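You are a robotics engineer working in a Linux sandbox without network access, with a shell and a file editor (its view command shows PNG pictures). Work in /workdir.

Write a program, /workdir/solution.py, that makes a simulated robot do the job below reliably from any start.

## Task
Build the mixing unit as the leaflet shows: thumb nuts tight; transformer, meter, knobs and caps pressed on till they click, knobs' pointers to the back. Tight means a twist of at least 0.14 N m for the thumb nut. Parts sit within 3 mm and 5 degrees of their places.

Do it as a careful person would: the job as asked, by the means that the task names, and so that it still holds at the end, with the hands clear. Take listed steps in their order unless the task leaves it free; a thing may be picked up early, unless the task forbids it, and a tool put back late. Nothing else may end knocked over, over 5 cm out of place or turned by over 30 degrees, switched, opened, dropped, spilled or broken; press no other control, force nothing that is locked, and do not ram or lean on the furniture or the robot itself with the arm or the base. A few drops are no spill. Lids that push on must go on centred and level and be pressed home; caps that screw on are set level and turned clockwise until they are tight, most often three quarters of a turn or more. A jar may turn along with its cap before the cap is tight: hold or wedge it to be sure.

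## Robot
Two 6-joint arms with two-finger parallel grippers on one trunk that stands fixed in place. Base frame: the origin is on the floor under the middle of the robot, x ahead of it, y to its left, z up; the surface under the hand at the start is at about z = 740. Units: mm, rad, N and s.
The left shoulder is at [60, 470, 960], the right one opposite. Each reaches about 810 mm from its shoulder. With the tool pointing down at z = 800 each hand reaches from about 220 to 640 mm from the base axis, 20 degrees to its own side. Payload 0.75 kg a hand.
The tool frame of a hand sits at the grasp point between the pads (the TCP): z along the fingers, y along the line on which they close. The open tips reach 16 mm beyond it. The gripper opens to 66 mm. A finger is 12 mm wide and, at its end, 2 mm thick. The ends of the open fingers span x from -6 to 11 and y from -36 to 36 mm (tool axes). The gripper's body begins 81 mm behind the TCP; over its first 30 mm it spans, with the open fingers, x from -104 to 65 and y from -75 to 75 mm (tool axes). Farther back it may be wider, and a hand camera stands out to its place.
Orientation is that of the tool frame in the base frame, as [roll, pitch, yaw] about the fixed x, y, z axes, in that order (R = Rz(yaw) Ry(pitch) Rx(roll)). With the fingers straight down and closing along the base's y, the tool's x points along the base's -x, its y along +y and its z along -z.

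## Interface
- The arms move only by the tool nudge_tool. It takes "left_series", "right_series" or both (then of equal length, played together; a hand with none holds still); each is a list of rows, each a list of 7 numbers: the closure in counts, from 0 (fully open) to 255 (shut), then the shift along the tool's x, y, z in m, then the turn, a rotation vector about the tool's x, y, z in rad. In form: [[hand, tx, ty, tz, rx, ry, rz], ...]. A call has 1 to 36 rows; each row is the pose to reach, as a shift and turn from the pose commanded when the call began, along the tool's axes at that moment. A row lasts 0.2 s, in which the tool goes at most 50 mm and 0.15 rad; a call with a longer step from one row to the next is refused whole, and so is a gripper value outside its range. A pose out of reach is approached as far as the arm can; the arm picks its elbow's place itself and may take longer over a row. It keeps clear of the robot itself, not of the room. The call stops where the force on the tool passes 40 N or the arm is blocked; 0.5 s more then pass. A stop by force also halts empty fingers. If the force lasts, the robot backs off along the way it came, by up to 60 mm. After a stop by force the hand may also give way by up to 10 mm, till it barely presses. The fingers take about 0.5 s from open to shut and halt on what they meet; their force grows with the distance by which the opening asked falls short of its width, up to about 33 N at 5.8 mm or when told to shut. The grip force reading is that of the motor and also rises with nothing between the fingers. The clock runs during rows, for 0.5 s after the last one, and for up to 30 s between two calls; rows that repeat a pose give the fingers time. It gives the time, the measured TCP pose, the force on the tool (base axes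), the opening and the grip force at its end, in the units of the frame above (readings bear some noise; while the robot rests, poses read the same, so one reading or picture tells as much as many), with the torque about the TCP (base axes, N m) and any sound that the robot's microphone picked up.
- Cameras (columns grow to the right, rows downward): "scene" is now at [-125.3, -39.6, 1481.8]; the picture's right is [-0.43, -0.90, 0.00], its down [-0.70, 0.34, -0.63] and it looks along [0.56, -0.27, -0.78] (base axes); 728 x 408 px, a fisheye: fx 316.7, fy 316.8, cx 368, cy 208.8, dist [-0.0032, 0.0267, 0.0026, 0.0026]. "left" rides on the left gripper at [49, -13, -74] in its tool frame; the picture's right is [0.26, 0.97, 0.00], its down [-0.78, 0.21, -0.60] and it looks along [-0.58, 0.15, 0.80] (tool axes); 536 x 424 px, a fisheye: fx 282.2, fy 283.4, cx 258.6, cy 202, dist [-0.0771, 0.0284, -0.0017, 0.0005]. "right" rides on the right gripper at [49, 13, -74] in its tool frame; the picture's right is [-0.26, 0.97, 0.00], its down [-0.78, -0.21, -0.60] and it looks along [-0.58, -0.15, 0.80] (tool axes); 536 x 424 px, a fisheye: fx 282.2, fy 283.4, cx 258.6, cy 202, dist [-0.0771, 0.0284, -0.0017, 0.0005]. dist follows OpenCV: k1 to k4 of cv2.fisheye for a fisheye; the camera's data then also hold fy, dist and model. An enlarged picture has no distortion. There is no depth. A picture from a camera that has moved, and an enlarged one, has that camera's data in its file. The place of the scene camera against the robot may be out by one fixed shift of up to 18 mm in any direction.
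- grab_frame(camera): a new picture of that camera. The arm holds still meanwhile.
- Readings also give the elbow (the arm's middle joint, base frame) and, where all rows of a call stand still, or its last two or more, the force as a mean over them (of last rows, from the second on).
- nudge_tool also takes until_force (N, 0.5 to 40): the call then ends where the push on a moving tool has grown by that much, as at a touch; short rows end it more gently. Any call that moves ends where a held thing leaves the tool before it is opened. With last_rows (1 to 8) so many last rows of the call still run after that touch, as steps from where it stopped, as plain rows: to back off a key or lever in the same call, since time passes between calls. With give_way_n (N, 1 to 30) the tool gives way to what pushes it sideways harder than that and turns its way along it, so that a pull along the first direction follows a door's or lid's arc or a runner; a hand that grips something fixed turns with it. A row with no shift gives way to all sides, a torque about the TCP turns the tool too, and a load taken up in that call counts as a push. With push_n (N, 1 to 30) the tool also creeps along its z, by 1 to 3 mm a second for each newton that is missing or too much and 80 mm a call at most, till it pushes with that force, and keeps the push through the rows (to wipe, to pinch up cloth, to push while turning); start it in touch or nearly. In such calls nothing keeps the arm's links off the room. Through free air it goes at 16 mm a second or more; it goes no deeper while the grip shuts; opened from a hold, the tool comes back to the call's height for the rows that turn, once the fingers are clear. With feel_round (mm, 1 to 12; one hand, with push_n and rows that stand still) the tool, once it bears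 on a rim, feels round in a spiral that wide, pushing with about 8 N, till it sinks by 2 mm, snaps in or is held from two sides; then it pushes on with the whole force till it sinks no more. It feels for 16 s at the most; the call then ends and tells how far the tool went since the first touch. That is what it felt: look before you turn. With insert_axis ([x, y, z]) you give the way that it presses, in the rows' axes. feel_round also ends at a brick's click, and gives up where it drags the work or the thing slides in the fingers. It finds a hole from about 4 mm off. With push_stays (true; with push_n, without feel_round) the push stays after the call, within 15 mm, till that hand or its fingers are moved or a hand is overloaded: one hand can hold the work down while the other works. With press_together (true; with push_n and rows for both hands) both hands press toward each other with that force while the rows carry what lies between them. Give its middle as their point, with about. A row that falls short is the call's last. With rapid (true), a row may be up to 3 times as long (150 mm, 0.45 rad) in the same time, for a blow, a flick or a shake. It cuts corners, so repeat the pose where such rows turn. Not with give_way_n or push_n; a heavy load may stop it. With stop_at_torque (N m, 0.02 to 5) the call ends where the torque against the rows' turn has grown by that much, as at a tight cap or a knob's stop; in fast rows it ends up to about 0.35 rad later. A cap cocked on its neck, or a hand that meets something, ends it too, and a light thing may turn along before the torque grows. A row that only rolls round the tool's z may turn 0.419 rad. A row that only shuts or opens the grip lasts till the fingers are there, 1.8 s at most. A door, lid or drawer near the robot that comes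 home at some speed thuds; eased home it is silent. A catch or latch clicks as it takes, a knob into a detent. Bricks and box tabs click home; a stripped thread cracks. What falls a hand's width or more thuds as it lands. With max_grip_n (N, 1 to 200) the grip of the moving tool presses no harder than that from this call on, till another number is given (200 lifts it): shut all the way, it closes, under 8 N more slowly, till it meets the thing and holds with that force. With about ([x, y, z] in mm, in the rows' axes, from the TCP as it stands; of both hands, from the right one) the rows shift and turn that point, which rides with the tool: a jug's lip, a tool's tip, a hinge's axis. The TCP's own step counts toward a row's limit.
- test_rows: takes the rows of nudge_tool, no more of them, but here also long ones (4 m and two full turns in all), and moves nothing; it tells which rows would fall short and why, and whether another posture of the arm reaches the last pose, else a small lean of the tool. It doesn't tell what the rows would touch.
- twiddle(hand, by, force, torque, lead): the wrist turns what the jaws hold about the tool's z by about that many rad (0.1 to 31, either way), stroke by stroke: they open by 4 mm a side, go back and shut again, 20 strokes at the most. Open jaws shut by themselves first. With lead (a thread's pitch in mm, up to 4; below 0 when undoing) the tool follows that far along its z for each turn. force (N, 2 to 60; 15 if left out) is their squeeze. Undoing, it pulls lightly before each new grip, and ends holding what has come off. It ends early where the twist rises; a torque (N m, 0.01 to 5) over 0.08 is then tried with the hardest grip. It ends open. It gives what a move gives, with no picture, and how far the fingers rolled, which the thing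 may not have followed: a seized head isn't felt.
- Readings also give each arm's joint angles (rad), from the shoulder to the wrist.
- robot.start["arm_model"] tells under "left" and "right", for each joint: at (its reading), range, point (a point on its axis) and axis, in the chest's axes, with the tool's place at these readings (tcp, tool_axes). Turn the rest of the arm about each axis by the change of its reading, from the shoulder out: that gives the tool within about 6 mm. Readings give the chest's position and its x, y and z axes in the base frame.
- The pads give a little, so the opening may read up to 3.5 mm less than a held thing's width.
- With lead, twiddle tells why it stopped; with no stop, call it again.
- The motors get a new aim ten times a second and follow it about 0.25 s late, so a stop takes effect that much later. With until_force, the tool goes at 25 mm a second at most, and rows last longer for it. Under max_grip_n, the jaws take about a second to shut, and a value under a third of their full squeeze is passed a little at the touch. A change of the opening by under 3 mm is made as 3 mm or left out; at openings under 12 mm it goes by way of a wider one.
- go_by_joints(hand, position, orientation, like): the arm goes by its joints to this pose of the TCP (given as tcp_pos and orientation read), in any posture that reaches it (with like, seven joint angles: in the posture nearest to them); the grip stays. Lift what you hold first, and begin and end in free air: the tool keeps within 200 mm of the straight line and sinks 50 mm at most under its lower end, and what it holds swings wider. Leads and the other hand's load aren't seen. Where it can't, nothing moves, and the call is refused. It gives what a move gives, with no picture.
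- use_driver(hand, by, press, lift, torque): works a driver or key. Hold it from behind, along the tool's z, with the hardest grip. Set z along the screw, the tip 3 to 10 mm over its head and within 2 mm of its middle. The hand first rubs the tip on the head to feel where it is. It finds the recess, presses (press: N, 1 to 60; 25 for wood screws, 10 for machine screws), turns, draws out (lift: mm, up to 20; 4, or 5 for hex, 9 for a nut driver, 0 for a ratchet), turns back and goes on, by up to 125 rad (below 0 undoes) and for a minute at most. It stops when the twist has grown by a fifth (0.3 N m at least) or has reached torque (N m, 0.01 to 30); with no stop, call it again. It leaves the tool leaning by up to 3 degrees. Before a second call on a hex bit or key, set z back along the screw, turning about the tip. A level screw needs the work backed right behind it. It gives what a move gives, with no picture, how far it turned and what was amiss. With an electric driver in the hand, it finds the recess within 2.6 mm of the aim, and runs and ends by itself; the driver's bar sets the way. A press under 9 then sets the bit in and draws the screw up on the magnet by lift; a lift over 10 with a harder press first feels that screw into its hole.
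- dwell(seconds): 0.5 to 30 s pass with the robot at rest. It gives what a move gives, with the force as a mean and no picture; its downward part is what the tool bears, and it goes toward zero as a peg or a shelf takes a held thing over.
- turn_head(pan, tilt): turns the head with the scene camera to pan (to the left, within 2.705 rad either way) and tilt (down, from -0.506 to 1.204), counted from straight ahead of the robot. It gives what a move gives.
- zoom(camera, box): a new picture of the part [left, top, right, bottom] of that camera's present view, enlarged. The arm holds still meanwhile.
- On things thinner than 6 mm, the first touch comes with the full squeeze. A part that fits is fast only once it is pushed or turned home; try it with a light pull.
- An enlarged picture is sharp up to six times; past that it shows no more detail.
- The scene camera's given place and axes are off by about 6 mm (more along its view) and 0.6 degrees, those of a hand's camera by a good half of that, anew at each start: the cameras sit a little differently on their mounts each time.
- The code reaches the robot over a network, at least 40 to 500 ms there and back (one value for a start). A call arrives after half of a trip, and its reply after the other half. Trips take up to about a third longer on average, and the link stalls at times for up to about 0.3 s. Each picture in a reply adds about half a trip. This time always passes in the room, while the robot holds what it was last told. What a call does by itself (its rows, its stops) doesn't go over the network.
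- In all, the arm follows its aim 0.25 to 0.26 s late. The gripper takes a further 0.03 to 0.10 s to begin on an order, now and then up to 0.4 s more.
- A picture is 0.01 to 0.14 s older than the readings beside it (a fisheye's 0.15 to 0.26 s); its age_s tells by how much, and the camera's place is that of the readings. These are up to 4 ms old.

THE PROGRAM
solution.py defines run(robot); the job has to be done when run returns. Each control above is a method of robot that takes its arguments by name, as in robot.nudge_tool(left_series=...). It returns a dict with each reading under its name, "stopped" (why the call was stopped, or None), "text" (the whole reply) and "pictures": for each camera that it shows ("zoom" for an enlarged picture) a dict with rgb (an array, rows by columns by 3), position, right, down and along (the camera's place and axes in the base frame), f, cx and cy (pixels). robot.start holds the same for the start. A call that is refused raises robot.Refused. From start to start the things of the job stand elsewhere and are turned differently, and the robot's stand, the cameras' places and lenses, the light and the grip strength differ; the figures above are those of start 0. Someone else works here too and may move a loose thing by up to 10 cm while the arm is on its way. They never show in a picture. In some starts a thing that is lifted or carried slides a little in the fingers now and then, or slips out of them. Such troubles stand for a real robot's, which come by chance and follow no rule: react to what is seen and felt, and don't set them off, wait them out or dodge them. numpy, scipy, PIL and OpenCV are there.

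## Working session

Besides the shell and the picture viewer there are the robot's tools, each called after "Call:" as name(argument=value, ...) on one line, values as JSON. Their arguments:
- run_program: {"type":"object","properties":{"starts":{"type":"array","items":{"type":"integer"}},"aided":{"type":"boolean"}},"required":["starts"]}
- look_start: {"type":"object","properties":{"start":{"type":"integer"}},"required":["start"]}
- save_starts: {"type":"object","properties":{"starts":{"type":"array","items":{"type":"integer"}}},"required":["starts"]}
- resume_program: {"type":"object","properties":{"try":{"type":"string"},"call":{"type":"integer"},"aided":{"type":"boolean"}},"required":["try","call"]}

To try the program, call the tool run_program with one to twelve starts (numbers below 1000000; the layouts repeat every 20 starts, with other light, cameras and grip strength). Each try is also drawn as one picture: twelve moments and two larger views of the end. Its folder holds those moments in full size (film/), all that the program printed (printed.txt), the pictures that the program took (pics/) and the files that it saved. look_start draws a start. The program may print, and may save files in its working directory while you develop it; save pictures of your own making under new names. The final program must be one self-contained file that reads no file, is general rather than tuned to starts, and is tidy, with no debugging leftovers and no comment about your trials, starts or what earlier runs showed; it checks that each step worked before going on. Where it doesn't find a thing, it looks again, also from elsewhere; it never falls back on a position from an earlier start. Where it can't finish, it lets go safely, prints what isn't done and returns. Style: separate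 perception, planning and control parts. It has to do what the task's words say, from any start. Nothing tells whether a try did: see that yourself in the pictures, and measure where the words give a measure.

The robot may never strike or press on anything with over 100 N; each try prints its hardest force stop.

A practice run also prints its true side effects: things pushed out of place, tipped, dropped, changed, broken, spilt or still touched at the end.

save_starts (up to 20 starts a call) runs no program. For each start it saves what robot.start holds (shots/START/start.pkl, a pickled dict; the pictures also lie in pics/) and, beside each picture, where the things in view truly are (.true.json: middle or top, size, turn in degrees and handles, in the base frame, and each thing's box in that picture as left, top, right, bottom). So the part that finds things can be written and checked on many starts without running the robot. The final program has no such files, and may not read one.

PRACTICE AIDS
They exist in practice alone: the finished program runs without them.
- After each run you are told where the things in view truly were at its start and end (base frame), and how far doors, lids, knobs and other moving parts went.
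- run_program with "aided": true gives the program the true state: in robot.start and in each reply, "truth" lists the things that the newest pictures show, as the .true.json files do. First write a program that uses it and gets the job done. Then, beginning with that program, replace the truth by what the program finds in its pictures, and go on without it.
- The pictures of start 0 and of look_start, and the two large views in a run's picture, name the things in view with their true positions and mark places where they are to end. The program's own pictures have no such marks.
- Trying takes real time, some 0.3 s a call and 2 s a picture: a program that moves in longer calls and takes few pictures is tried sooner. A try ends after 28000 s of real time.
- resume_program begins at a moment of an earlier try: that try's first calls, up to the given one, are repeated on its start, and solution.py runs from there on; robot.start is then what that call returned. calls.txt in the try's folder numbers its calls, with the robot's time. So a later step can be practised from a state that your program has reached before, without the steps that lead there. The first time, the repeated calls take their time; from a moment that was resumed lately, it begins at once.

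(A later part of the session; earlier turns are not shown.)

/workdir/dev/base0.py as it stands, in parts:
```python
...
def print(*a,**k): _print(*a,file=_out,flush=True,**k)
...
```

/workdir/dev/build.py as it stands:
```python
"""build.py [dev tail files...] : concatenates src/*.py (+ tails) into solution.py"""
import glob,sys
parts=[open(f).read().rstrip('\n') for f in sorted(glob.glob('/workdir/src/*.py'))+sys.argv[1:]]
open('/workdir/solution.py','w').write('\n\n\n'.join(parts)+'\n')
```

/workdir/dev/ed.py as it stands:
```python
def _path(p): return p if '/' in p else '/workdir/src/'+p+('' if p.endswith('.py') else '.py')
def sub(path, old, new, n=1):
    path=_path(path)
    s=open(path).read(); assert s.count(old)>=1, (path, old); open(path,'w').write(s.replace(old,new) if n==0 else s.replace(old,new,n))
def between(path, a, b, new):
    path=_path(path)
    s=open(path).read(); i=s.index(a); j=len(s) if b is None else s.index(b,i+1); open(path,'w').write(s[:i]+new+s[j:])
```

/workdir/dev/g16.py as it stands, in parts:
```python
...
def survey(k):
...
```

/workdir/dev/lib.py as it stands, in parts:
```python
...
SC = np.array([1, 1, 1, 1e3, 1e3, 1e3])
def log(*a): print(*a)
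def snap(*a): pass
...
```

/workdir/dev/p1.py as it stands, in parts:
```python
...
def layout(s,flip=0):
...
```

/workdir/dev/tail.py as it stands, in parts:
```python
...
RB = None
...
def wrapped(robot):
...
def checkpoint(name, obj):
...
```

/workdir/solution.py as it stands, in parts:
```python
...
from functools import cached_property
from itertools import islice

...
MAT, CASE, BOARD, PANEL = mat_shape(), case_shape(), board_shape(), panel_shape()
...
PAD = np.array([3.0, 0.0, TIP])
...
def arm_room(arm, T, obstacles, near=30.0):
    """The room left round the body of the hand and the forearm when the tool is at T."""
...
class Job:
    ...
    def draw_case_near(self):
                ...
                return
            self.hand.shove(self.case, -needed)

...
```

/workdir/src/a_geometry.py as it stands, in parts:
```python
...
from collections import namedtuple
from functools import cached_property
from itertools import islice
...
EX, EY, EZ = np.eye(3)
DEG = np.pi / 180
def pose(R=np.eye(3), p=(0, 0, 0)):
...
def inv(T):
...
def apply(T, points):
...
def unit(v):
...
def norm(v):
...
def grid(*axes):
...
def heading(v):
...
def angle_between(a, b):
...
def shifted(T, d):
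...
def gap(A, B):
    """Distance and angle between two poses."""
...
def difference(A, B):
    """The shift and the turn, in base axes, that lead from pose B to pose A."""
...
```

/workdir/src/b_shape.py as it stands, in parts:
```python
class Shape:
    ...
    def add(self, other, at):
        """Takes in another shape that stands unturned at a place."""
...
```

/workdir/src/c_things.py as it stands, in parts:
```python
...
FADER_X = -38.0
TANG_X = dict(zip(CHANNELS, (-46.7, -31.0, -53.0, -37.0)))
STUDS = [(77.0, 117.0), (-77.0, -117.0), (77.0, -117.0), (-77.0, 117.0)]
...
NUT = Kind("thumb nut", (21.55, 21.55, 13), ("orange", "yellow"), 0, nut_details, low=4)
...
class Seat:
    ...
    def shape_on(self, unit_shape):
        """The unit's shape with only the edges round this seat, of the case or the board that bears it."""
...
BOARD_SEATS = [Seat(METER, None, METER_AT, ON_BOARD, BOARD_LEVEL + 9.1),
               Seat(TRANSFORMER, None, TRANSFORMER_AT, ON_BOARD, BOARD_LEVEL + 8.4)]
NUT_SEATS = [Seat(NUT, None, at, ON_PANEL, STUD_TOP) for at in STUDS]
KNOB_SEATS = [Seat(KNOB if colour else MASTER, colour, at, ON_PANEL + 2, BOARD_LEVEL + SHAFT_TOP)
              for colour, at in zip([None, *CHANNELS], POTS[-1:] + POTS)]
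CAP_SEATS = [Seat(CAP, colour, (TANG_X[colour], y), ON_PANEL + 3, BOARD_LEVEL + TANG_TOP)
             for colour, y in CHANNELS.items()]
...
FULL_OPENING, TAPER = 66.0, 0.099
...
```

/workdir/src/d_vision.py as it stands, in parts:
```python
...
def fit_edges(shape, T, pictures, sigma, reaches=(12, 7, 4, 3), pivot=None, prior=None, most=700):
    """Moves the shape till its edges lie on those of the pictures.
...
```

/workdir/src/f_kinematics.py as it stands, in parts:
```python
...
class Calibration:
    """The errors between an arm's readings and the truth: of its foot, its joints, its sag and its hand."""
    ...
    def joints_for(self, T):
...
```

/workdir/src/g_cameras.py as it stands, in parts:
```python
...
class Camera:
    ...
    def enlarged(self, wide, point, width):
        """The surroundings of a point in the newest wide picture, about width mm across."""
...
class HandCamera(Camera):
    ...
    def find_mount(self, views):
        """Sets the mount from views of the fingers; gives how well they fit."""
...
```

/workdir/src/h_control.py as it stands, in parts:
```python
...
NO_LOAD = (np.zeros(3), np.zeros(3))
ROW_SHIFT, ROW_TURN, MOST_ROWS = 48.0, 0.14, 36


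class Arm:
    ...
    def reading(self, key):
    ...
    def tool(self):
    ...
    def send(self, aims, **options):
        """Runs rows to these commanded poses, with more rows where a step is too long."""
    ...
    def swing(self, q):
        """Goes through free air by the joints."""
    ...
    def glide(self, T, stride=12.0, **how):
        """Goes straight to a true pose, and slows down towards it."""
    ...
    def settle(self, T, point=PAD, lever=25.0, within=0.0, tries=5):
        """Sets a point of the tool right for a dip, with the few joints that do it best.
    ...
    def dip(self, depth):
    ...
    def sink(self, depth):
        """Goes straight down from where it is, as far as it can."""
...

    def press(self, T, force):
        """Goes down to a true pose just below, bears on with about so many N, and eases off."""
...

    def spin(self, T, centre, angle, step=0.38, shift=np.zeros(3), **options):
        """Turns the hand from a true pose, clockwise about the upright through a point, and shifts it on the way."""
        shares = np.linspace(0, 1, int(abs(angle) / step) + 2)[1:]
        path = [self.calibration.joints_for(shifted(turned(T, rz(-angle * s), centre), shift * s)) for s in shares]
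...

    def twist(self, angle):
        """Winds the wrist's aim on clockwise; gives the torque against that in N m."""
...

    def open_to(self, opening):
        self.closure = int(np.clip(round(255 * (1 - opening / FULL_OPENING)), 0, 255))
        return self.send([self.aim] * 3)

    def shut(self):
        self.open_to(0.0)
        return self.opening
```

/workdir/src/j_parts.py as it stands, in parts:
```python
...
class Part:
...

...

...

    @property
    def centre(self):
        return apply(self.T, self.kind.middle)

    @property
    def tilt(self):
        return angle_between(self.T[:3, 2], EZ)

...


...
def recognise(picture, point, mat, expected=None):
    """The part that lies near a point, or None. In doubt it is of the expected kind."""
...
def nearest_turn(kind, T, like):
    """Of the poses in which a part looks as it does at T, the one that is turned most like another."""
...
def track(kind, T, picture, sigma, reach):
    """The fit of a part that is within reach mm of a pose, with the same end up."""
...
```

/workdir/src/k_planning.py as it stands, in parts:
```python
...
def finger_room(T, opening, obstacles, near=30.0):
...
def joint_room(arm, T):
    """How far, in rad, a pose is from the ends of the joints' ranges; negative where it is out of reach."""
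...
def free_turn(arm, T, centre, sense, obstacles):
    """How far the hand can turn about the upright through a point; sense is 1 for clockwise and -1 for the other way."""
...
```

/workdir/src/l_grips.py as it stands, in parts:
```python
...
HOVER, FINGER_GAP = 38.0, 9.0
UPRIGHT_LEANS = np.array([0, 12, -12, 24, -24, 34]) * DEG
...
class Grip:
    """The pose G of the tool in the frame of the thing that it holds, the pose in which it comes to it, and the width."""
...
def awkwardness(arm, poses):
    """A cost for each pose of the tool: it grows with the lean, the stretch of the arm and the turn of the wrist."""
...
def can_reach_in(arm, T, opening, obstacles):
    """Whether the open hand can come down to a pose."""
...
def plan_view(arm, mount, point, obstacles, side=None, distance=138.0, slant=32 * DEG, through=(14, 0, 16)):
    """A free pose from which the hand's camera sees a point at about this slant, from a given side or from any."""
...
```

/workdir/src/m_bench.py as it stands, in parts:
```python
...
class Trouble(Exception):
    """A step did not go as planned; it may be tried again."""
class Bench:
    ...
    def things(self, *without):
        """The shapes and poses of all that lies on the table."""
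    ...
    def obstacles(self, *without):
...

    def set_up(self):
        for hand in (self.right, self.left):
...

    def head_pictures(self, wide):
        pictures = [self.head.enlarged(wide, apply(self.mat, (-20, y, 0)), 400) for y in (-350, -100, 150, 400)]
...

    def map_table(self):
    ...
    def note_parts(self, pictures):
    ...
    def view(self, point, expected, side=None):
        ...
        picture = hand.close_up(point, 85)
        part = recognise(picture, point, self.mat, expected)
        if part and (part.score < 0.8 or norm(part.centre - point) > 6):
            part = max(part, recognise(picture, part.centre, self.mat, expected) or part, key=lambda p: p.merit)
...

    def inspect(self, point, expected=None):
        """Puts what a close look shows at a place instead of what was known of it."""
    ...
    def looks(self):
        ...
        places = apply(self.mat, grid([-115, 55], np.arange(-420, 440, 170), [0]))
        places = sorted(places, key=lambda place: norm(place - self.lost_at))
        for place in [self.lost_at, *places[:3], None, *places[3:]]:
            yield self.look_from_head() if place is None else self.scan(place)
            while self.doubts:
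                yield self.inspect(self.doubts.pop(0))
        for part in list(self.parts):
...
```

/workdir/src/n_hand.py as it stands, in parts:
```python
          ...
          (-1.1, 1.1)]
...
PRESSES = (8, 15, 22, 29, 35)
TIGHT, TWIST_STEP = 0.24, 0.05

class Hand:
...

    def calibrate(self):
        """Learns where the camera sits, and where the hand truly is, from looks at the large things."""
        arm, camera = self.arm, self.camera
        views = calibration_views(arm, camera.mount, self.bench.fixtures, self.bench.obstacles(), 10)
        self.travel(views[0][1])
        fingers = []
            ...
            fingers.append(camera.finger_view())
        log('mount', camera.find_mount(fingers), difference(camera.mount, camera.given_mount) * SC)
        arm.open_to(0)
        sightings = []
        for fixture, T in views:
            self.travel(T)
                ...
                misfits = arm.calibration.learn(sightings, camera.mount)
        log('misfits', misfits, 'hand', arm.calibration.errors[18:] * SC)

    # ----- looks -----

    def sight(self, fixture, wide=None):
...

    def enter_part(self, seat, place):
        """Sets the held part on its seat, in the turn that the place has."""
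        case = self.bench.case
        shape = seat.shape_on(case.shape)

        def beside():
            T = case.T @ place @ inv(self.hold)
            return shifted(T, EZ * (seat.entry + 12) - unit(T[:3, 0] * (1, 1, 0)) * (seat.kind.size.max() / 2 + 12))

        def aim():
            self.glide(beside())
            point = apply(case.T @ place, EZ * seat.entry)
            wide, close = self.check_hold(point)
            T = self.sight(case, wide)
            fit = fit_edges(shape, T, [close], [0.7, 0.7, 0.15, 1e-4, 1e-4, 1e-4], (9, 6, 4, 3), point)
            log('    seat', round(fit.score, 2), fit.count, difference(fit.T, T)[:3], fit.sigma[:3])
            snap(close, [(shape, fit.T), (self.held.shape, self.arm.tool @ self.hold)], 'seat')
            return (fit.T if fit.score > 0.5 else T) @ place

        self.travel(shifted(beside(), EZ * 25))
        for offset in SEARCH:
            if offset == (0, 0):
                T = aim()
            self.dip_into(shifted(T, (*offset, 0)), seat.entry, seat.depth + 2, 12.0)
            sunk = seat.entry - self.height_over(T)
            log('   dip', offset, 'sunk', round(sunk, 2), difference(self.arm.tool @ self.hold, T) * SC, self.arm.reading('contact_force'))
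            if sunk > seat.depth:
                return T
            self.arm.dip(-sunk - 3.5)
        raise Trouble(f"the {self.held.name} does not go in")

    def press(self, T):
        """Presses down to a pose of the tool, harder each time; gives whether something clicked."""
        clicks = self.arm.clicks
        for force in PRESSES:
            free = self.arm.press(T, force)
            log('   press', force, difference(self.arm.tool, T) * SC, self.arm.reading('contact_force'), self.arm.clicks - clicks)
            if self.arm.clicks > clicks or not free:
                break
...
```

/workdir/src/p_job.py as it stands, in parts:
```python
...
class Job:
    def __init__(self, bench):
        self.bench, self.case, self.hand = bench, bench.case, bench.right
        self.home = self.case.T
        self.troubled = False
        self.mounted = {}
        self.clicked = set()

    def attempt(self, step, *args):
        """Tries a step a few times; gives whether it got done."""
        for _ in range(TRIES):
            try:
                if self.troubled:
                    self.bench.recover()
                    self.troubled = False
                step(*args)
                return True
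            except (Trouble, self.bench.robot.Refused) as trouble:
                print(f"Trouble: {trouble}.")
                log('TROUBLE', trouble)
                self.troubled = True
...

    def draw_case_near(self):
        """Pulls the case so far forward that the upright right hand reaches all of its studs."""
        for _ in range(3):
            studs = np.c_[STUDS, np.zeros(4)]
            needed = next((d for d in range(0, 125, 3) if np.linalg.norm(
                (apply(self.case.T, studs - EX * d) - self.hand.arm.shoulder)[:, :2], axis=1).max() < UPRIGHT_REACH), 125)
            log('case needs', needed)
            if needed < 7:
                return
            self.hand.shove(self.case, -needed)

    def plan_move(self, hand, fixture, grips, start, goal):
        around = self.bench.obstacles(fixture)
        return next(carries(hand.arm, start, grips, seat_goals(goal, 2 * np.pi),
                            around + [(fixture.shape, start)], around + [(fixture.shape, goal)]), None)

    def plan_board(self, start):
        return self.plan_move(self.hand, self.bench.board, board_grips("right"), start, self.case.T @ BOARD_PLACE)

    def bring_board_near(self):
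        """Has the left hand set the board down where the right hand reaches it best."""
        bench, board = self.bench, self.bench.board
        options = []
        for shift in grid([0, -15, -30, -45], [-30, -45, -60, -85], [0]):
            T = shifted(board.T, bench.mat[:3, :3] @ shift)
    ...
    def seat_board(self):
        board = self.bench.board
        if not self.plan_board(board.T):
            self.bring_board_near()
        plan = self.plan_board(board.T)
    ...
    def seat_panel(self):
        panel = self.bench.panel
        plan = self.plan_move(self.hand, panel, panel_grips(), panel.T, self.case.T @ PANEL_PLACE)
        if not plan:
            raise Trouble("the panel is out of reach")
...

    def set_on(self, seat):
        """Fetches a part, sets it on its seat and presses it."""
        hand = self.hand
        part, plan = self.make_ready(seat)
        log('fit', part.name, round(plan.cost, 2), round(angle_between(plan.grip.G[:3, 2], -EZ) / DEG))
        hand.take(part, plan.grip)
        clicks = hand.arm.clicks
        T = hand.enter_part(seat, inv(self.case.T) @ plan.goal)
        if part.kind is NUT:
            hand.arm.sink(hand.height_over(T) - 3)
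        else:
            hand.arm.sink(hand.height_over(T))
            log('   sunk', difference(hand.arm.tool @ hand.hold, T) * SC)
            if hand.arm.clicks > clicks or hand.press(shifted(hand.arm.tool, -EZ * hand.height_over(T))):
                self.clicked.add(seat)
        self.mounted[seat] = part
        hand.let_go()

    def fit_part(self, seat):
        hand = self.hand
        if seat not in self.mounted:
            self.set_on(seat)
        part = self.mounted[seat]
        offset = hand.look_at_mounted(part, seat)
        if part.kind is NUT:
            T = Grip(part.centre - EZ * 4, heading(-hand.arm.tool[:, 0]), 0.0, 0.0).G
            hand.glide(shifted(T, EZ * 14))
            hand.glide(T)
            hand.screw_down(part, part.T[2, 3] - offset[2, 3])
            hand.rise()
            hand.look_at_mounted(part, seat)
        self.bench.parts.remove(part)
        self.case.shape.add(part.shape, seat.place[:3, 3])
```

```bash
cd /workdir && cat > /tmp/ed3.py <<'E'
exec(open('/workdir/dev/ed.py').read())
sub('c_things','(-46.7, -31.0, -53.0, -37.0)','(-46.1, -30.1, -52.1, -36.1)')
sub('h_control','''    def open_to(self, opening):
        self.closure = int(np.clip(round(255 * (1 - opening / FULL_OPENING)), 0, 255))
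        return self.send([self.aim] * 3)

    def shut(self):
        self.open_to(0.0)
        return self.opening
''','''    def open_to(self, opening, force=FULL_GRIP):
        self.closure = int(np.clip(round(255 * (1 - opening / FULL_OPENING)), 0, 255))
        self.send([self.aim] * 3, max_grip_n=force)

    def shut(self, force=FULL_GRIP):
        self.open_to(0.0, force)
        return self.opening
''')
sub('h_control','ROW_SHIFT, ROW_TURN, MOST_ROWS = 48.0, 0.14, 36','ROW_SHIFT, ROW_TURN, MOST_ROWS = 48.0, 0.14, 36\nFULL_GRIP = 200.0')
sub('h_control','def spin(self, T, centre, angle, step=0.38, shift=np.zeros(3), **options):','def spin(self, T, centre, angle, shift=np.zeros(3), **options):')
sub('h_control','int(abs(angle) / step) + 2','int(abs(angle) / 0.38) + 2')

sub('n_hand','TIGHT, TWIST_STEP = 0.24, 0.05','ENTERED = 1.2\nTIGHT, TWIST_STEP, SLIPPING_GRIP = 0.24, 0.05, 12.0')
between('n_hand','    def calibrate(self):','        views = calibration_views','''    def calibrate(self):
        """Learns where the camera sits, and where the hand truly is, from looks at the large things."""
        arm, camera = self.arm, self.camera
        arm.calibration, camera.mount = Calibration(arm.linkage), camera.given_mount
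''')
sub('n_hand','''        log('mount', camera.find_mount(fingers), difference(camera.mount, camera.given_mount) * SC)
        arm.open_to(0)
        sightings = []
''','''        score = camera.find_mount(fingers)
        log('mount', score, difference(camera.mount, camera.given_mount) * SC)
        if score < 0.6:
            raise Trouble(f"the {self.name} camera does not make out its fingers")
        arm.open_to(0)
        sightings, misfits = [], np.zeros(0)
''')
sub('n_hand','''arm.calibration.errors[18:] * SC)
''','''arm.calibration.errors[18:] * SC)
        if (misfits < 3).sum() < 7:
            raise Trouble(f"the {self.name} camera does not see things where the head saw them")
''')
between('n_hand','    def enter_part(self','    def press(self','''    def enter_part(self, seat, place):
        """Sets the held part on its seat, in the turn that the place has, and pushes it home."""
        arm, case = self.arm, self.bench.case
        shape = seat.shape_on(case.shape)

        def beside():
            T = case.T @ place @ inv(self.hold)
            return shifted(T, EZ * (seat.entry + 12) - unit(T[:3, 0] * (1, 1, 0)) * (seat.kind.size.max() / 2 + 12))

        def aim():
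            self.glide(beside())
            point = apply(case.T @ place, EZ * seat.entry)
            wide, close = self.check_hold(point)
            T = self.sight(case, wide)
            fit = fit_seat(shape, T, close, point)
            log('    seat', round(fit.score, 2), fit.count, difference(fit.T, T)[:3], fit.sigma[:3])
            snap(close, [(shape, fit.T)], 'seat')
            return (fit.T if fit.score > 0.45 else T) @ place

        self.travel(shifted(beside(), EZ * 25))
        for offset in SEARCH:
            if offset == (0, 0):
                T = aim()
            clicks = arm.clicks
            self.dip_into(shifted(T, (*offset, 0)), seat.entry, 3.5, 12.0)
            log('   dip', offset, 'sunk', round(seat.entry - self.height_over(T), 2), difference(arm.tool @ self.hold, T) * SC, arm.reading('contact_force'))
            if self.height_over(T) < seat.entry - ENTERED:
                arm.sink(self.height_over(T) - 3 * (seat.kind is NUT))
                log('   sunk', difference(arm.tool @ self.hold, T) * SC)
                if seat.kind is not NUT and (arm.clicks > clicks or self.press(self.height_over(T))):
                    return
                self.check_hold()
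                if self.height_over(T) < seat.entry - ENTERED - 1:
                    return
            arm.dip(self.height_over(T) - seat.entry - 3.5)
        raise Trouble(f"the {self.held.name} does not go in")

''')
between('n_hand','    def press(self',None,'''    def press(self, depth):
        """Presses so far down, harder each time; gives whether something clicked."""
        T, clicks = shifted(self.arm.tool, -EZ * depth), self.arm.clicks
        for force in PRESSES:
            free = self.arm.press(T, force)
            log('   press', force, difference(self.arm.tool, T) * SC, self.arm.reading('contact_force'), self.arm.clicks - clicks)
            if self.arm.clicks > clicks or not free:
                break
        return self.arm.clicks > clicks

    def come_down(self, point, opening, leans):
        """Brings the fingertips to a point on the unit, with as little turning as there is room for."""
        arm, around = self.arm, self.bench.obstacles(*self.bench.parts)
        poses = np.array([Grip(point, yaw, lean, 0.0).G for yaw in np.arange(0, 360, 15) * DEG for lean in leans])
        costs = awkwardness(arm, poses) + [0.3 * gap(T, arm.tool)[1] for T in poses]
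        T = next((T for T in poses[np.argsort(costs)] if can_reach_in(arm, T, opening, around)), None)
        if T is None:
            raise Trouble("the hand can't reach down there")
        self.travel(shifted(T, EZ * HOVER))
        arm.open_to(opening)
        self.glide(shifted(T, EZ * 14))
        self.glide(T)

    def press_top(self, part, depth):
        """Presses with the shut fingers on a part that stands so far proud; gives whether it clicked."""
        self.come_down(apply(part.T, EZ * (part.kind.height + 3)), 0.0, UPRIGHT_LEANS)
        clicked = self.press(depth + 3)
        self.rise()
        self.arm.open_to(45)
        return clicked

    def look_at_mounted(self, part, seat):
        """The pose of a part against the seat that it has been set on, or None if it is not to be seen there."""
        case = self.bench.case
        wide = self.camera.wide()
        T = self.sight(case, wide) @ seat.place
        close = self.camera.enlarged(wide, apply(T, part.kind.middle), 62)
        close.blockers = close.blockers + [(case.shape, T @ inv(seat.place), -0.3)]
        fits = [track(part.kind, T @ pose(p=EZ * height), close, [0.7, 0.7, 3, 0.015, 0.015, 0.1], 1.5)
                for height in np.linspace(0, seat.entry, 3)]
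        fit = max(fits, key=lambda fit: fit.score)
        part.T = nearest_turn(part.kind, fit.T, T)
        log('   mounted', part.name, [round(f.score, 2) for f in fits], difference(part.T, T) * SC, [(t['centre'], t['foot_top_z'], t['yaw'], t['tilt']) for t in RB.lasttruth if norm(np.array(t['centre']) - part.centre) < 22 and part.kind.name in t['name']])
        snap(close, [(part.shape, fit.T)], 'mounted')
        return inv(T) @ part.T if fit.score > 0.6 else None

    def screw_down(self, nut):
        """Runs a nut down its stud in strokes, with so light a grip that the fingers slip once it bears; then tightens it."""
        arm, around, home = self.arm, self.bench.obstacles(), nut.centre
        wide_open = NUT.size[0] + 10

        def round_nut():
            return Grip(nut.centre - EZ * 4, heading(-arm.tool[:, 0]), 0.0, 0.0).G

        self.come_down(nut.centre - EZ * 4, wide_open, [0.0])
        slipped = False
        for stroke in range(18):
            arm.spin(round_nut(), nut.centre, free_turn(arm, round_nut(), nut.centre, -1, around))
            fit = track(NUT, nut.T, self.close_up(nut.centre, 70), [3, 3, 1, 0.005, 0.005, 0.1], 4)
            if fit.score < 0.55:
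                raise Trouble("the thumb nut is no longer between the fingers")
            nut.T = fit.T
            arm.settle(round_nut(), within=1.0, tries=2)
            if (slipped or stroke > 9) and abs(arm.shut() - NUT.size[0]) < 4 and self.tighten():
                arm.open_to(wide_open)
                return self.rise()
            width = arm.shut(SLIPPING_GRIP)
            if abs(width - NUT.size[0]) > 4:
                raise Trouble("the fingers did not close on the thumb nut")
            back = np.clip(home - nut.centre, (-3, -3, 0), (3, 3, 0)) * (1, 1, 0) - EZ * 0.7
            turn = free_turn(arm, arm.tool, nut.centre, 1, around)
            free = arm.spin(arm.tool, nut.centre, turn, back, stop_at_torque=0.45)
            slipped = not free or arm.reading("torque")[2] > 0.09 or arm.opening > width + 0.4
            log('   stroke', round(fit.score, 2), nut.centre - home, round(turn, 1), free, arm.reading('torque'), width, arm.opening)
            arm.open_to(wide_open)
            if not free:
                arm.swing(arm.calibration.joints_for(round_nut()))
        raise Trouble("the thumb nut does not get tight")

    def tighten(self):
        """Twists on in small steps while something resists; gives whether it has withstood the full twist twice in a row."""
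        torques = [0.0]
        while min(torques[-2:]) < TIGHT and len(torques) < (30 if max(torques[-6:]) > 0.1 else 8):
            torques.append(self.arm.twist(TWIST_STEP))
        log('   tighten', torques)
        return min(torques[-2:]) >= TIGHT

    def shove(self, case, distance):
        """Slides the case along its length, with the open fingers against its front wall or its back rim."""
        arm, sense = self.arm, np.sign(distance)
        for lean in np.array([20, 28, 36]) * DEG:
            P = Grip(np.array([-90 * sense, 0, 26]), 0.0, lean, 0.0).G
            while finger_room(P, FULL_OPENING, [(case.shape, np.eye(4))]) < 12:
                P = shifted(P, -sense * EX)
            if joint_room(arm, case.T @ shifted(P, EZ * 45)) > 0:
                break
        self.travel(case.T @ shifted(P, EZ * 45))
        arm.open_to(FULL_OPENING)
        start = self.sight(case) @ P
        way = sense * case.T[:3, 0]
        self.glide(start)
        arm.glide(shifted(start, way * (12 + abs(distance))), 7.0, free=False)
        case.T = shifted(case.T, way * max(way @ (arm.tool - start)[:3, 3] - 12, 0))
        self.glide(shifted(arm.tool, -way * 12))
        self.glide(shifted(arm.tool, EZ * 45))
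        self.sight(case)
''')
open('/workdir/src/j_parts.py','a').write('''

def fit_seat(shape, T, picture, point):
    """The fit of the edges round a seat, which has a little play in the unit at T."""
    fits = [fit_edges(shape, shifted(T, start), [picture], [0.7, 0.7, 0.15, 1e-4, 1e-4, 1e-4], (5, 4, 3), point, T)
            for start in grid([-0.9, 0, 0.9], [-0.9, 0, 0.9], [0])]
    return max(fits, key=lambda fit: fit.score - 0.03 * gap(fit.T, T)[0] ** 2)
''')

between('m_bench','    def set_up(self):','    def head_pictures','''    def survey(self):
        for hand in (self.right, self.left):
            hand.draw_back()
        self.note_parts(self.map_table())
        self.lost_at = apply(self.mat, (-110, -420, 0))

''')
between('m_bench','''        part = recognise(picture, point, self.mat, expected)
        if part and (part.score''','    def inspect','''        part = None
        for aside in (0 * EX, None, 14 * EX, -14 * EX, 14 * EY, -14 * EY):
            seed = point + aside if aside is not None else part.centre if part else None
            other = recognise(picture, seed, self.mat, expected) if seed is not None else None
            part = max(filter(None, (part, other)), key=lambda p: p.merit, default=None)
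            if part and part.is_sure and (aside is None or (part.score > 0.8 and norm(part.centre - seed) < 6)):
                break
        log('    view', hand.name, part and (part.name, round(part.score, 2), round(part.merit), part.centre.round(1), round(part.tilt / DEG), round(part.end_margin), round(part.spin_margin)))
        snap(picture, [(part.shape, part.T)] if part else [], 'view')
        return part if part and part.is_sure else None

''')
sub('j_parts','''    @property
    def name(self):''','''    @property
    def is_sure(self):
        return self.score > 0.68 and self.merit > 45

    @property
    def name(self):''')
sub('m_bench','''        places = sorted(places, key=lambda place: norm(place - self.lost_at))
''','''        places = sorted(places, key=lambda place: norm(place - self.lost_at))
        self.doubts = []
''')
sub('m_bench','''            while self.doubts:
                yield self.inspect(self.doubts.pop(0))''','''            self.doubts.sort(key=lambda doubt: norm(doubt - self.lost_at))
            while self.doubts:
                yield self.inspect(self.doubts.pop(0))''')

between('p_job','        self.home = self.case.T','    def attempt','''        self.troubled = False
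        self.drawn = 0.0
        self.mounted = {}
        self.clicked = set()

    def steps(self):
        """What is to be done, in the leaflet's order."""
        def fitting(step, seats):
            return [(f"the {seat.name} at {seat.place[:2, 3]}", partial(step, seat)) for seat in seats]

        return ([(f"the {hand.name} hand's calibration", hand.calibrate) for hand in self.bench.hands]
                + [("the board", self.seat_board)] + fitting(self.press_on, BOARD_SEATS)
                + [("the panel", self.seat_panel)] + fitting(self.screw_on, NUT_SEATS)
                + fitting(self.press_on, KNOB_SEATS + CAP_SEATS) + [("the unit's return to its place", self.push_case_back)])

''')
sub('p_job','def attempt(self, step, *args):','def attempt(self, step):')
sub('p_job','step(*args)','step()')
between('p_job','    def draw_case_near','    def plan_move','''    def draw_case_near(self):
        """Pulls the case so far forward that the upright right hand reaches all of its studs."""
        studs = np.c_[STUDS, np.zeros(4)]
        for _ in range(3):
            T = self.case.T
            pulls = np.arange(0, 150, 3)
            beyond = [np.linalg.norm((apply(T, studs - EX * d) - self.hand.arm.shoulder)[:, :2], axis=1).max()
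                      > UPRIGHT_REACH or apply(inv(self.bench.mat) @ T, -EX * d)[0] > 30 for d in pulls]
            needed = pulls[beyond].max(initial=0)
            log('case needs', needed)
            if needed < 7:
                return
            self.hand.shove(self.case, -needed - 3)
            self.drawn += gap(self.case.T, T)[0]

    def push_case_back(self):
        if self.drawn > 15:
            T = self.case.T
            self.hand.shove(self.case, self.drawn)
            self.drawn -= gap(self.case.T, T)[0]
        if self.drawn > 30:
            raise Trouble("the unit did not slide back")

''')
sub('p_job','''        board = self.bench.board
        if not self.plan_board''','''        board = self.bench.board
        self.draw_case_near()
        if not self.plan_board''')
sub('p_job','''        panel = self.bench.panel
''','''        panel = self.bench.panel
        self.draw_case_near()
''')
between('p_job','    def set_on(self',None,'''    def set_on(self, seat):
        """Fetches a part for a seat that has none yet, and sets it on."""
        hand = self.hand
        if seat in self.mounted:
            self.mounted[seat].T = self.case.T @ seat.place
            return
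        part, plan = self.make_ready(seat)
        log('fit', part.name, round(plan.cost, 2), round(angle_between(plan.grip.G[:3, 2], -EZ) / DEG))
        hand.take(part, plan.grip)
        clicks = hand.arm.clicks
        hand.enter_part(seat, inv(self.case.T) @ plan.goal)
        self.mounted[seat] = part
        if hand.arm.clicks > clicks:
            self.clicked.add(seat)
        hand.let_go()

    def standing(self, seat):
        """How high the part on a seat stands over its place. One that has not clicked and can't be seen there is lost."""
        bench, hand, part = self.bench, self.hand, self.mounted[seat]
        middle = apply(self.case.T @ seat.place, part.kind.middle)
        for side in [None] * (norm(hand.arm.tool[:3, 3] - middle) < 90) + [-EX, EY, -EY]:
            if side is not None:
                hand.travel(plan_view(hand.arm, hand.camera.mount, middle, bench.obstacles(), side))
                hand.arm.open_to(50)
            offset = hand.look_at_mounted(part, seat)
            if offset is not None:
                return offset[2, 3]
        if seat in self.clicked:
            return 0.0
        bench.parts.remove(self.mounted.pop(seat))
        bench.lost_at = middle
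        raise Trouble(f"the {part.name} has not stayed on its seat")

    def join(self, seat):
        part = self.mounted[seat]
        self.bench.parts.remove(part)
        self.case.shape.add(part.shape, seat.place[:3, 3])

    def press_on(self, seat):
        self.draw_case_near()
        self.set_on(seat)
        height = self.standing(seat)
        if seat not in self.clicked:
            if self.hand.press_top(self.mounted[seat], height):
                self.clicked.add(seat)
            height = self.standing(seat)
        if height > (3.0 if seat in self.clicked else 0.6):
            self.clicked.discard(seat)
            raise Trouble(f"the {seat.name} has not gone home")
        self.join(seat)

    def screw_on(self, seat):
        self.draw_case_near()
        self.set_on(seat)
        self.standing(seat)
        self.hand.screw_down(self.mounted[seat])
        if self.standing(seat) > 2.0:
            raise Trouble("the thumb nut has seized before it is down")
        self.join(seat)

    def leave(self):
        """Puts down what the hands still hold, and takes them clear."""
        self.attempt(lambda: [hand.park() for hand in self.bench.hands])


def run(robot):
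    robot = wrapped(robot)
    bench = Bench(robot)
    try:
        bench.survey()
    except Trouble as trouble:
        print(f"Nothing is done: {trouble}.")
        return
    carry_out(Job(bench), 0)


def carry_out(job, first):
    steps = job.steps()
    for k in range(first, len(steps)):
        log('STEP', k, steps[k][0])
        if not job.attempt(steps[k][1]):
            print("Not done: " + "; ".join(name for name, _ in steps[k:]) + ".")
            break
        checkpoint(f's{k}', job)
    job.leave()
    log('END', k)
''')
sub('a_geometry','from functools import cached_property','from functools import cached_property, partial')
E
python3 /tmp/ed3.py; cat dev/p1.py | head -40
```

```text
exec(open('/workdir/dev/lib.py').read())
NM={'level meter':METER,'copper transformer':TRANSFORMER,'gain knob':KNOB,'master knob':MASTER,'fader cap':CAP,'thumb nut':NUT}
class FakeRobot:
    start=pickle.load(open('/workdir/shots/1/start.pkl','rb'))
def layout(s,flip=0):
    T={}
    for c in ('scene','left','right'):
        for t in json.load(open(f'/workdir/shots/{s}/pics/000_{c}.true.json'))['things']: T[(t['name'],tuple(t['centre']))]=t
    b=Bench(FakeRobot()); B=[t for t in T.values() if t['name']=='circuit board'][0]['centre']; M=np.array([B[0]-75,B[1]-305,748.])
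    b.mat=pose(p=M); b.board.T=pose(p=M+(75,305,0)); b.panel.T=pose(p=M+(70,-300,0)); b.case.T=pose(p=M+(10,0,0))
    for t in T.values():
        if t['name'] in NM:
            k=NM[t['name']]; R=rz(t['yaw']*DEG)
            if t['tilt']:
                tilt=t['tilt'] if not flip or t['tilt']<60 else t['tilt']-180
                R=R@rx(tilt*DEG)@rz(90*DEG*(k is METER))
            P=pose(R,np.array(t['centre'])-R@(0,0,k.height/2)); P=settled(k,P,P[:3,3]+EZ*1e5,b.mat)
            b.parts.append(Part(k,'x',P))
    if not any(p.kind is MASTER for p in b.parts): b.parts.append(Part(MASTER,'x',pose(p=M+(-73,172,0))))
    return b
def lean(T): return round(angle_between(T[:3,2],-EZ)/DEG)
if __name__=='__main__':
  for s in map(int,sys.argv[1:]):
    b=layout(s,s%2); t0=time.time(); R=b.right.arm
    place=b.case.T@pose(p=(0,0,11))
    out=[f'B{b.board.T[:2,3]}']
    for n in range(2):
        p=plan_carry(R,b.board.T,board_grips('right'),seat_goals(place,2*np.pi),b.obstacles(),b.obstacles(b.board)+[(BOARD,place)])
        if p: out.append(lean(p.grip.G)); break
        goal=shifted(b.board.T,(0,-60,0)); p=plan_carry(b.left.arm,b.board.T,board_grips('left'),seat_goals(goal,2*np.pi),b.obstacles(),b.obstacles(b.board)+[(BOARD,goal)]); out.append(p and f'l{lean(p.grip.G)}'); b.board.T=goal
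    if os.environ.get('B'): print(s,*out); continue
    b.case.shape.add(BOARD,(0,0,11)); b.fixtures.remove(b.board)
    place=b.case.T@pose(p=(0,0,43))
    p=plan_carry(R,b.panel.T,panel_grips(),seat_goals(place,2*np.pi),b.obstacles(),b.obstacles(b.panel)+[(PANEL,place)]); out.append(p and ('P',round(p.grip.yaw/DEG),lean(p.grip.G)))
    order=[METER,TRANSFORMER,NUT,MASTER,KNOB,CAP]
    for part in sorted(b.parts,key=lambda p:order.index(p.kind)):
        k=part.kind; steps=[]
        if k is NUT and b.panel in b.fixtures: b.case.shape.add(PANEL,(0,0,43)); b.fixtures.remove(b.panel)
        at={METER:(*METER_AT,12.6),TRANSFORMER:(*TRANSFORMER_AT,12.6),NUT:(-77,117,45.5),MASTER:(*MASTER_AT,46.5),KNOB:(22,80,46.5),CAP:(-46,80,46.5)}[k]
        for n in range(5):
```

```bash
cd /workdir && cat > /tmp/ed4.py <<'E'
exec(open('/workdir/dev/ed.py').read())
between('p_job','        studs = np.c_[STUDS','''            log('case needs''','''        for _ in range(3):
            T = self.case.T
            for needed in range(0, 200, 3):
                P = T @ pose(p=-EX * needed)
                back = (inv(self.bench.mat) @ P)[0, 3]
                studs = apply(P, np.c_[STUDS, np.zeros(4)]) - self.hand.arm.shoulder
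                if back < -120 or (back < 30 and np.linalg.norm(studs[:, :2], axis=1).max() < UPRIGHT_REACH):
                    break
''')
sub('p_job','self.hand.shove(self.case, -needed - 3)','self.hand.shove(self.case, -needed)')
between('p_job','        for side in [None] * (norm','            offset = hand.look_at','''        views = (plan_view(hand.arm, hand.camera.mount, middle, bench.obstacles(), side) for side in (-EX, EY, -EY))
        here = hand.arm.tool
        for T in chain([here] * (norm(here[:3, 3] - middle) < 90), (T for T in views if T is not None)):
            if T is not here:
                hand.travel(T)
                hand.arm.open_to(50)
''')
sub('a_geometry','import islice','import chain, islice')
E
python3 /tmp/ed4.py; cat > dev/names.py <<'E'
import ast,builtins,sys,symtable
src=open('/workdir/solution.py').read(); t=symtable.symtable(src,'s','exec')
top={s.get_name() for s in t.get_symbols() if s.is_assigned() or s.is_imported() or s.is_namespace()}; used=set()
def walk(t):
    for s in t.get_symbols():
        if s.is_referenced() and (s.is_global() or t.get_type()=='module'): used.add(s.get_name())
    for c in t.get_children(): walk(c)
walk(t); print('undefined',used-top-set(dir(builtins))); print('unused',top-used)
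tree=ast.parse(src); attrs={n.attr for n in ast.walk(tree) if isinstance(n,ast.Attribute) and isinstance(n.ctx,ast.Load)}
print('unused methods',[f.name for c in ast.walk(tree) if isinstance(c,ast.ClassDef) for f in c.body if isinstance(f,ast.FunctionDef) and f.name not in attrs and not f.name.startswith('__')])
E
python3 dev/build.py dev/tail.py; python3 dev/names.py; cat >> dev/p3.py <<'E'
E
cd dev; sed -i 's/b.right.shove=shove; j.draw_case_near()/b.right.shove=shove; j.draw_case_near()/' p3.py; python3 p3.py 15 5 0 2>&1 | tail -5
cat > s4.py <<'E'
exec(open('/workdir/dev/p1.py').read().split("if __name__")[0])
for s in (15,5,2,0):
  for panel in (0,1):
    b=layout(s); h=b.right
    if panel: b.case.shape.add(BOARD,(0,0,11.3)); b.case.shape.add(PANEL,(0,0,43))
    for sense in (-1,1):
        for lean in np.array([20, 28, 36]) * DEG:
            P = Grip(np.array([-90 * sense, 0, 26]), 0.0, lean, 0.0).G
            while finger_room(P, FULL_OPENING, [(b.case.shape, np.eye(4))]) < 12: P = shifted(P, -sense * EX)
            if joint_room(h.arm, b.case.T @ shifted(P, EZ * 45)) > 0: break
        T=b.case.T@P; E=shifted(T,sense*EX*12)
        print(s,panel,sense,round(lean/DEG),apply(P,PAD),round(joint_room(h.arm,shifted(T,EZ*45)),2),round(arm_room(h.arm,E,b.obstacles())),round(finger_room(shifted(T,EZ*45),66,b.obstacles())))
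E
python3 s4.py
```

```text
undefined set()
unused {'traceback', 'run', 'sys', 'resumed', 'io', 'truth', 'plain', 'GAIN_X', 'dump'}
unused methods ['on_level', 'persistent_id', 'persistent_load']
15 B[534. 157.] case-111 near 20 mr:l0/0L,l41/35 tr:l0/0 ('P', 0, 6) tt:fit12 tt:l0/0 tt:l0/0 tt:l0/0L,l32/50 6s
5 B[584. 107.] case-111 near 20 mr:l15/15L,r26/50 tr:l12/12 ('P', 0, 6) tt:fit12 tt:fit12 tt:l0/0 tt:l0/0 4s
0 B[534. -43.] 4 mr:l22/0L,l26/50 ('P', 0, 6) tt:fit12 tt:fit12 tt:l0/0 gb:r34/42 fp:fit12 3s
15 0 -1 20 [120.   0.  26.] 0.3 30 30
15 0 1 20 [-107.    0.   26.] 0.41 30 30
15 1 -1 20 [122.   0.  26.] 0.29 28 30
15 1 1 20 [-107.    0.   26.] 0.41 30 30
5 0 -1 20 [120.   0.  26.] 0.21 30 30
5 0 1 20 [-107.    0.   26.] 0.35 30 30
5 1 -1 20 [122.   0.  26.] 0.2 28 30
5 1 1 20 [-107.    0.   26.] 0.35 30 30
2 0 -1 20 [120.   0.  26.] 0.32 30 30
2 0 1 20 [-107.    0.   26.] 0.27 30 30
2 1 -1 20 [122.   0.  26.] 0.31 28 30
2 1 1 20 [-107.    0.   26.] 0.27 30 30
0 0 -1 20 [120.   0.  26.] 0.4 30 30
0 0 1 20 [-107.    0.   26.] 0.1 30 30
0 1 -1 20 [122.   0.  26.] 0.41 28 30
0 1 1 20 [-107.    0.   26.] 0.1 30 30
```

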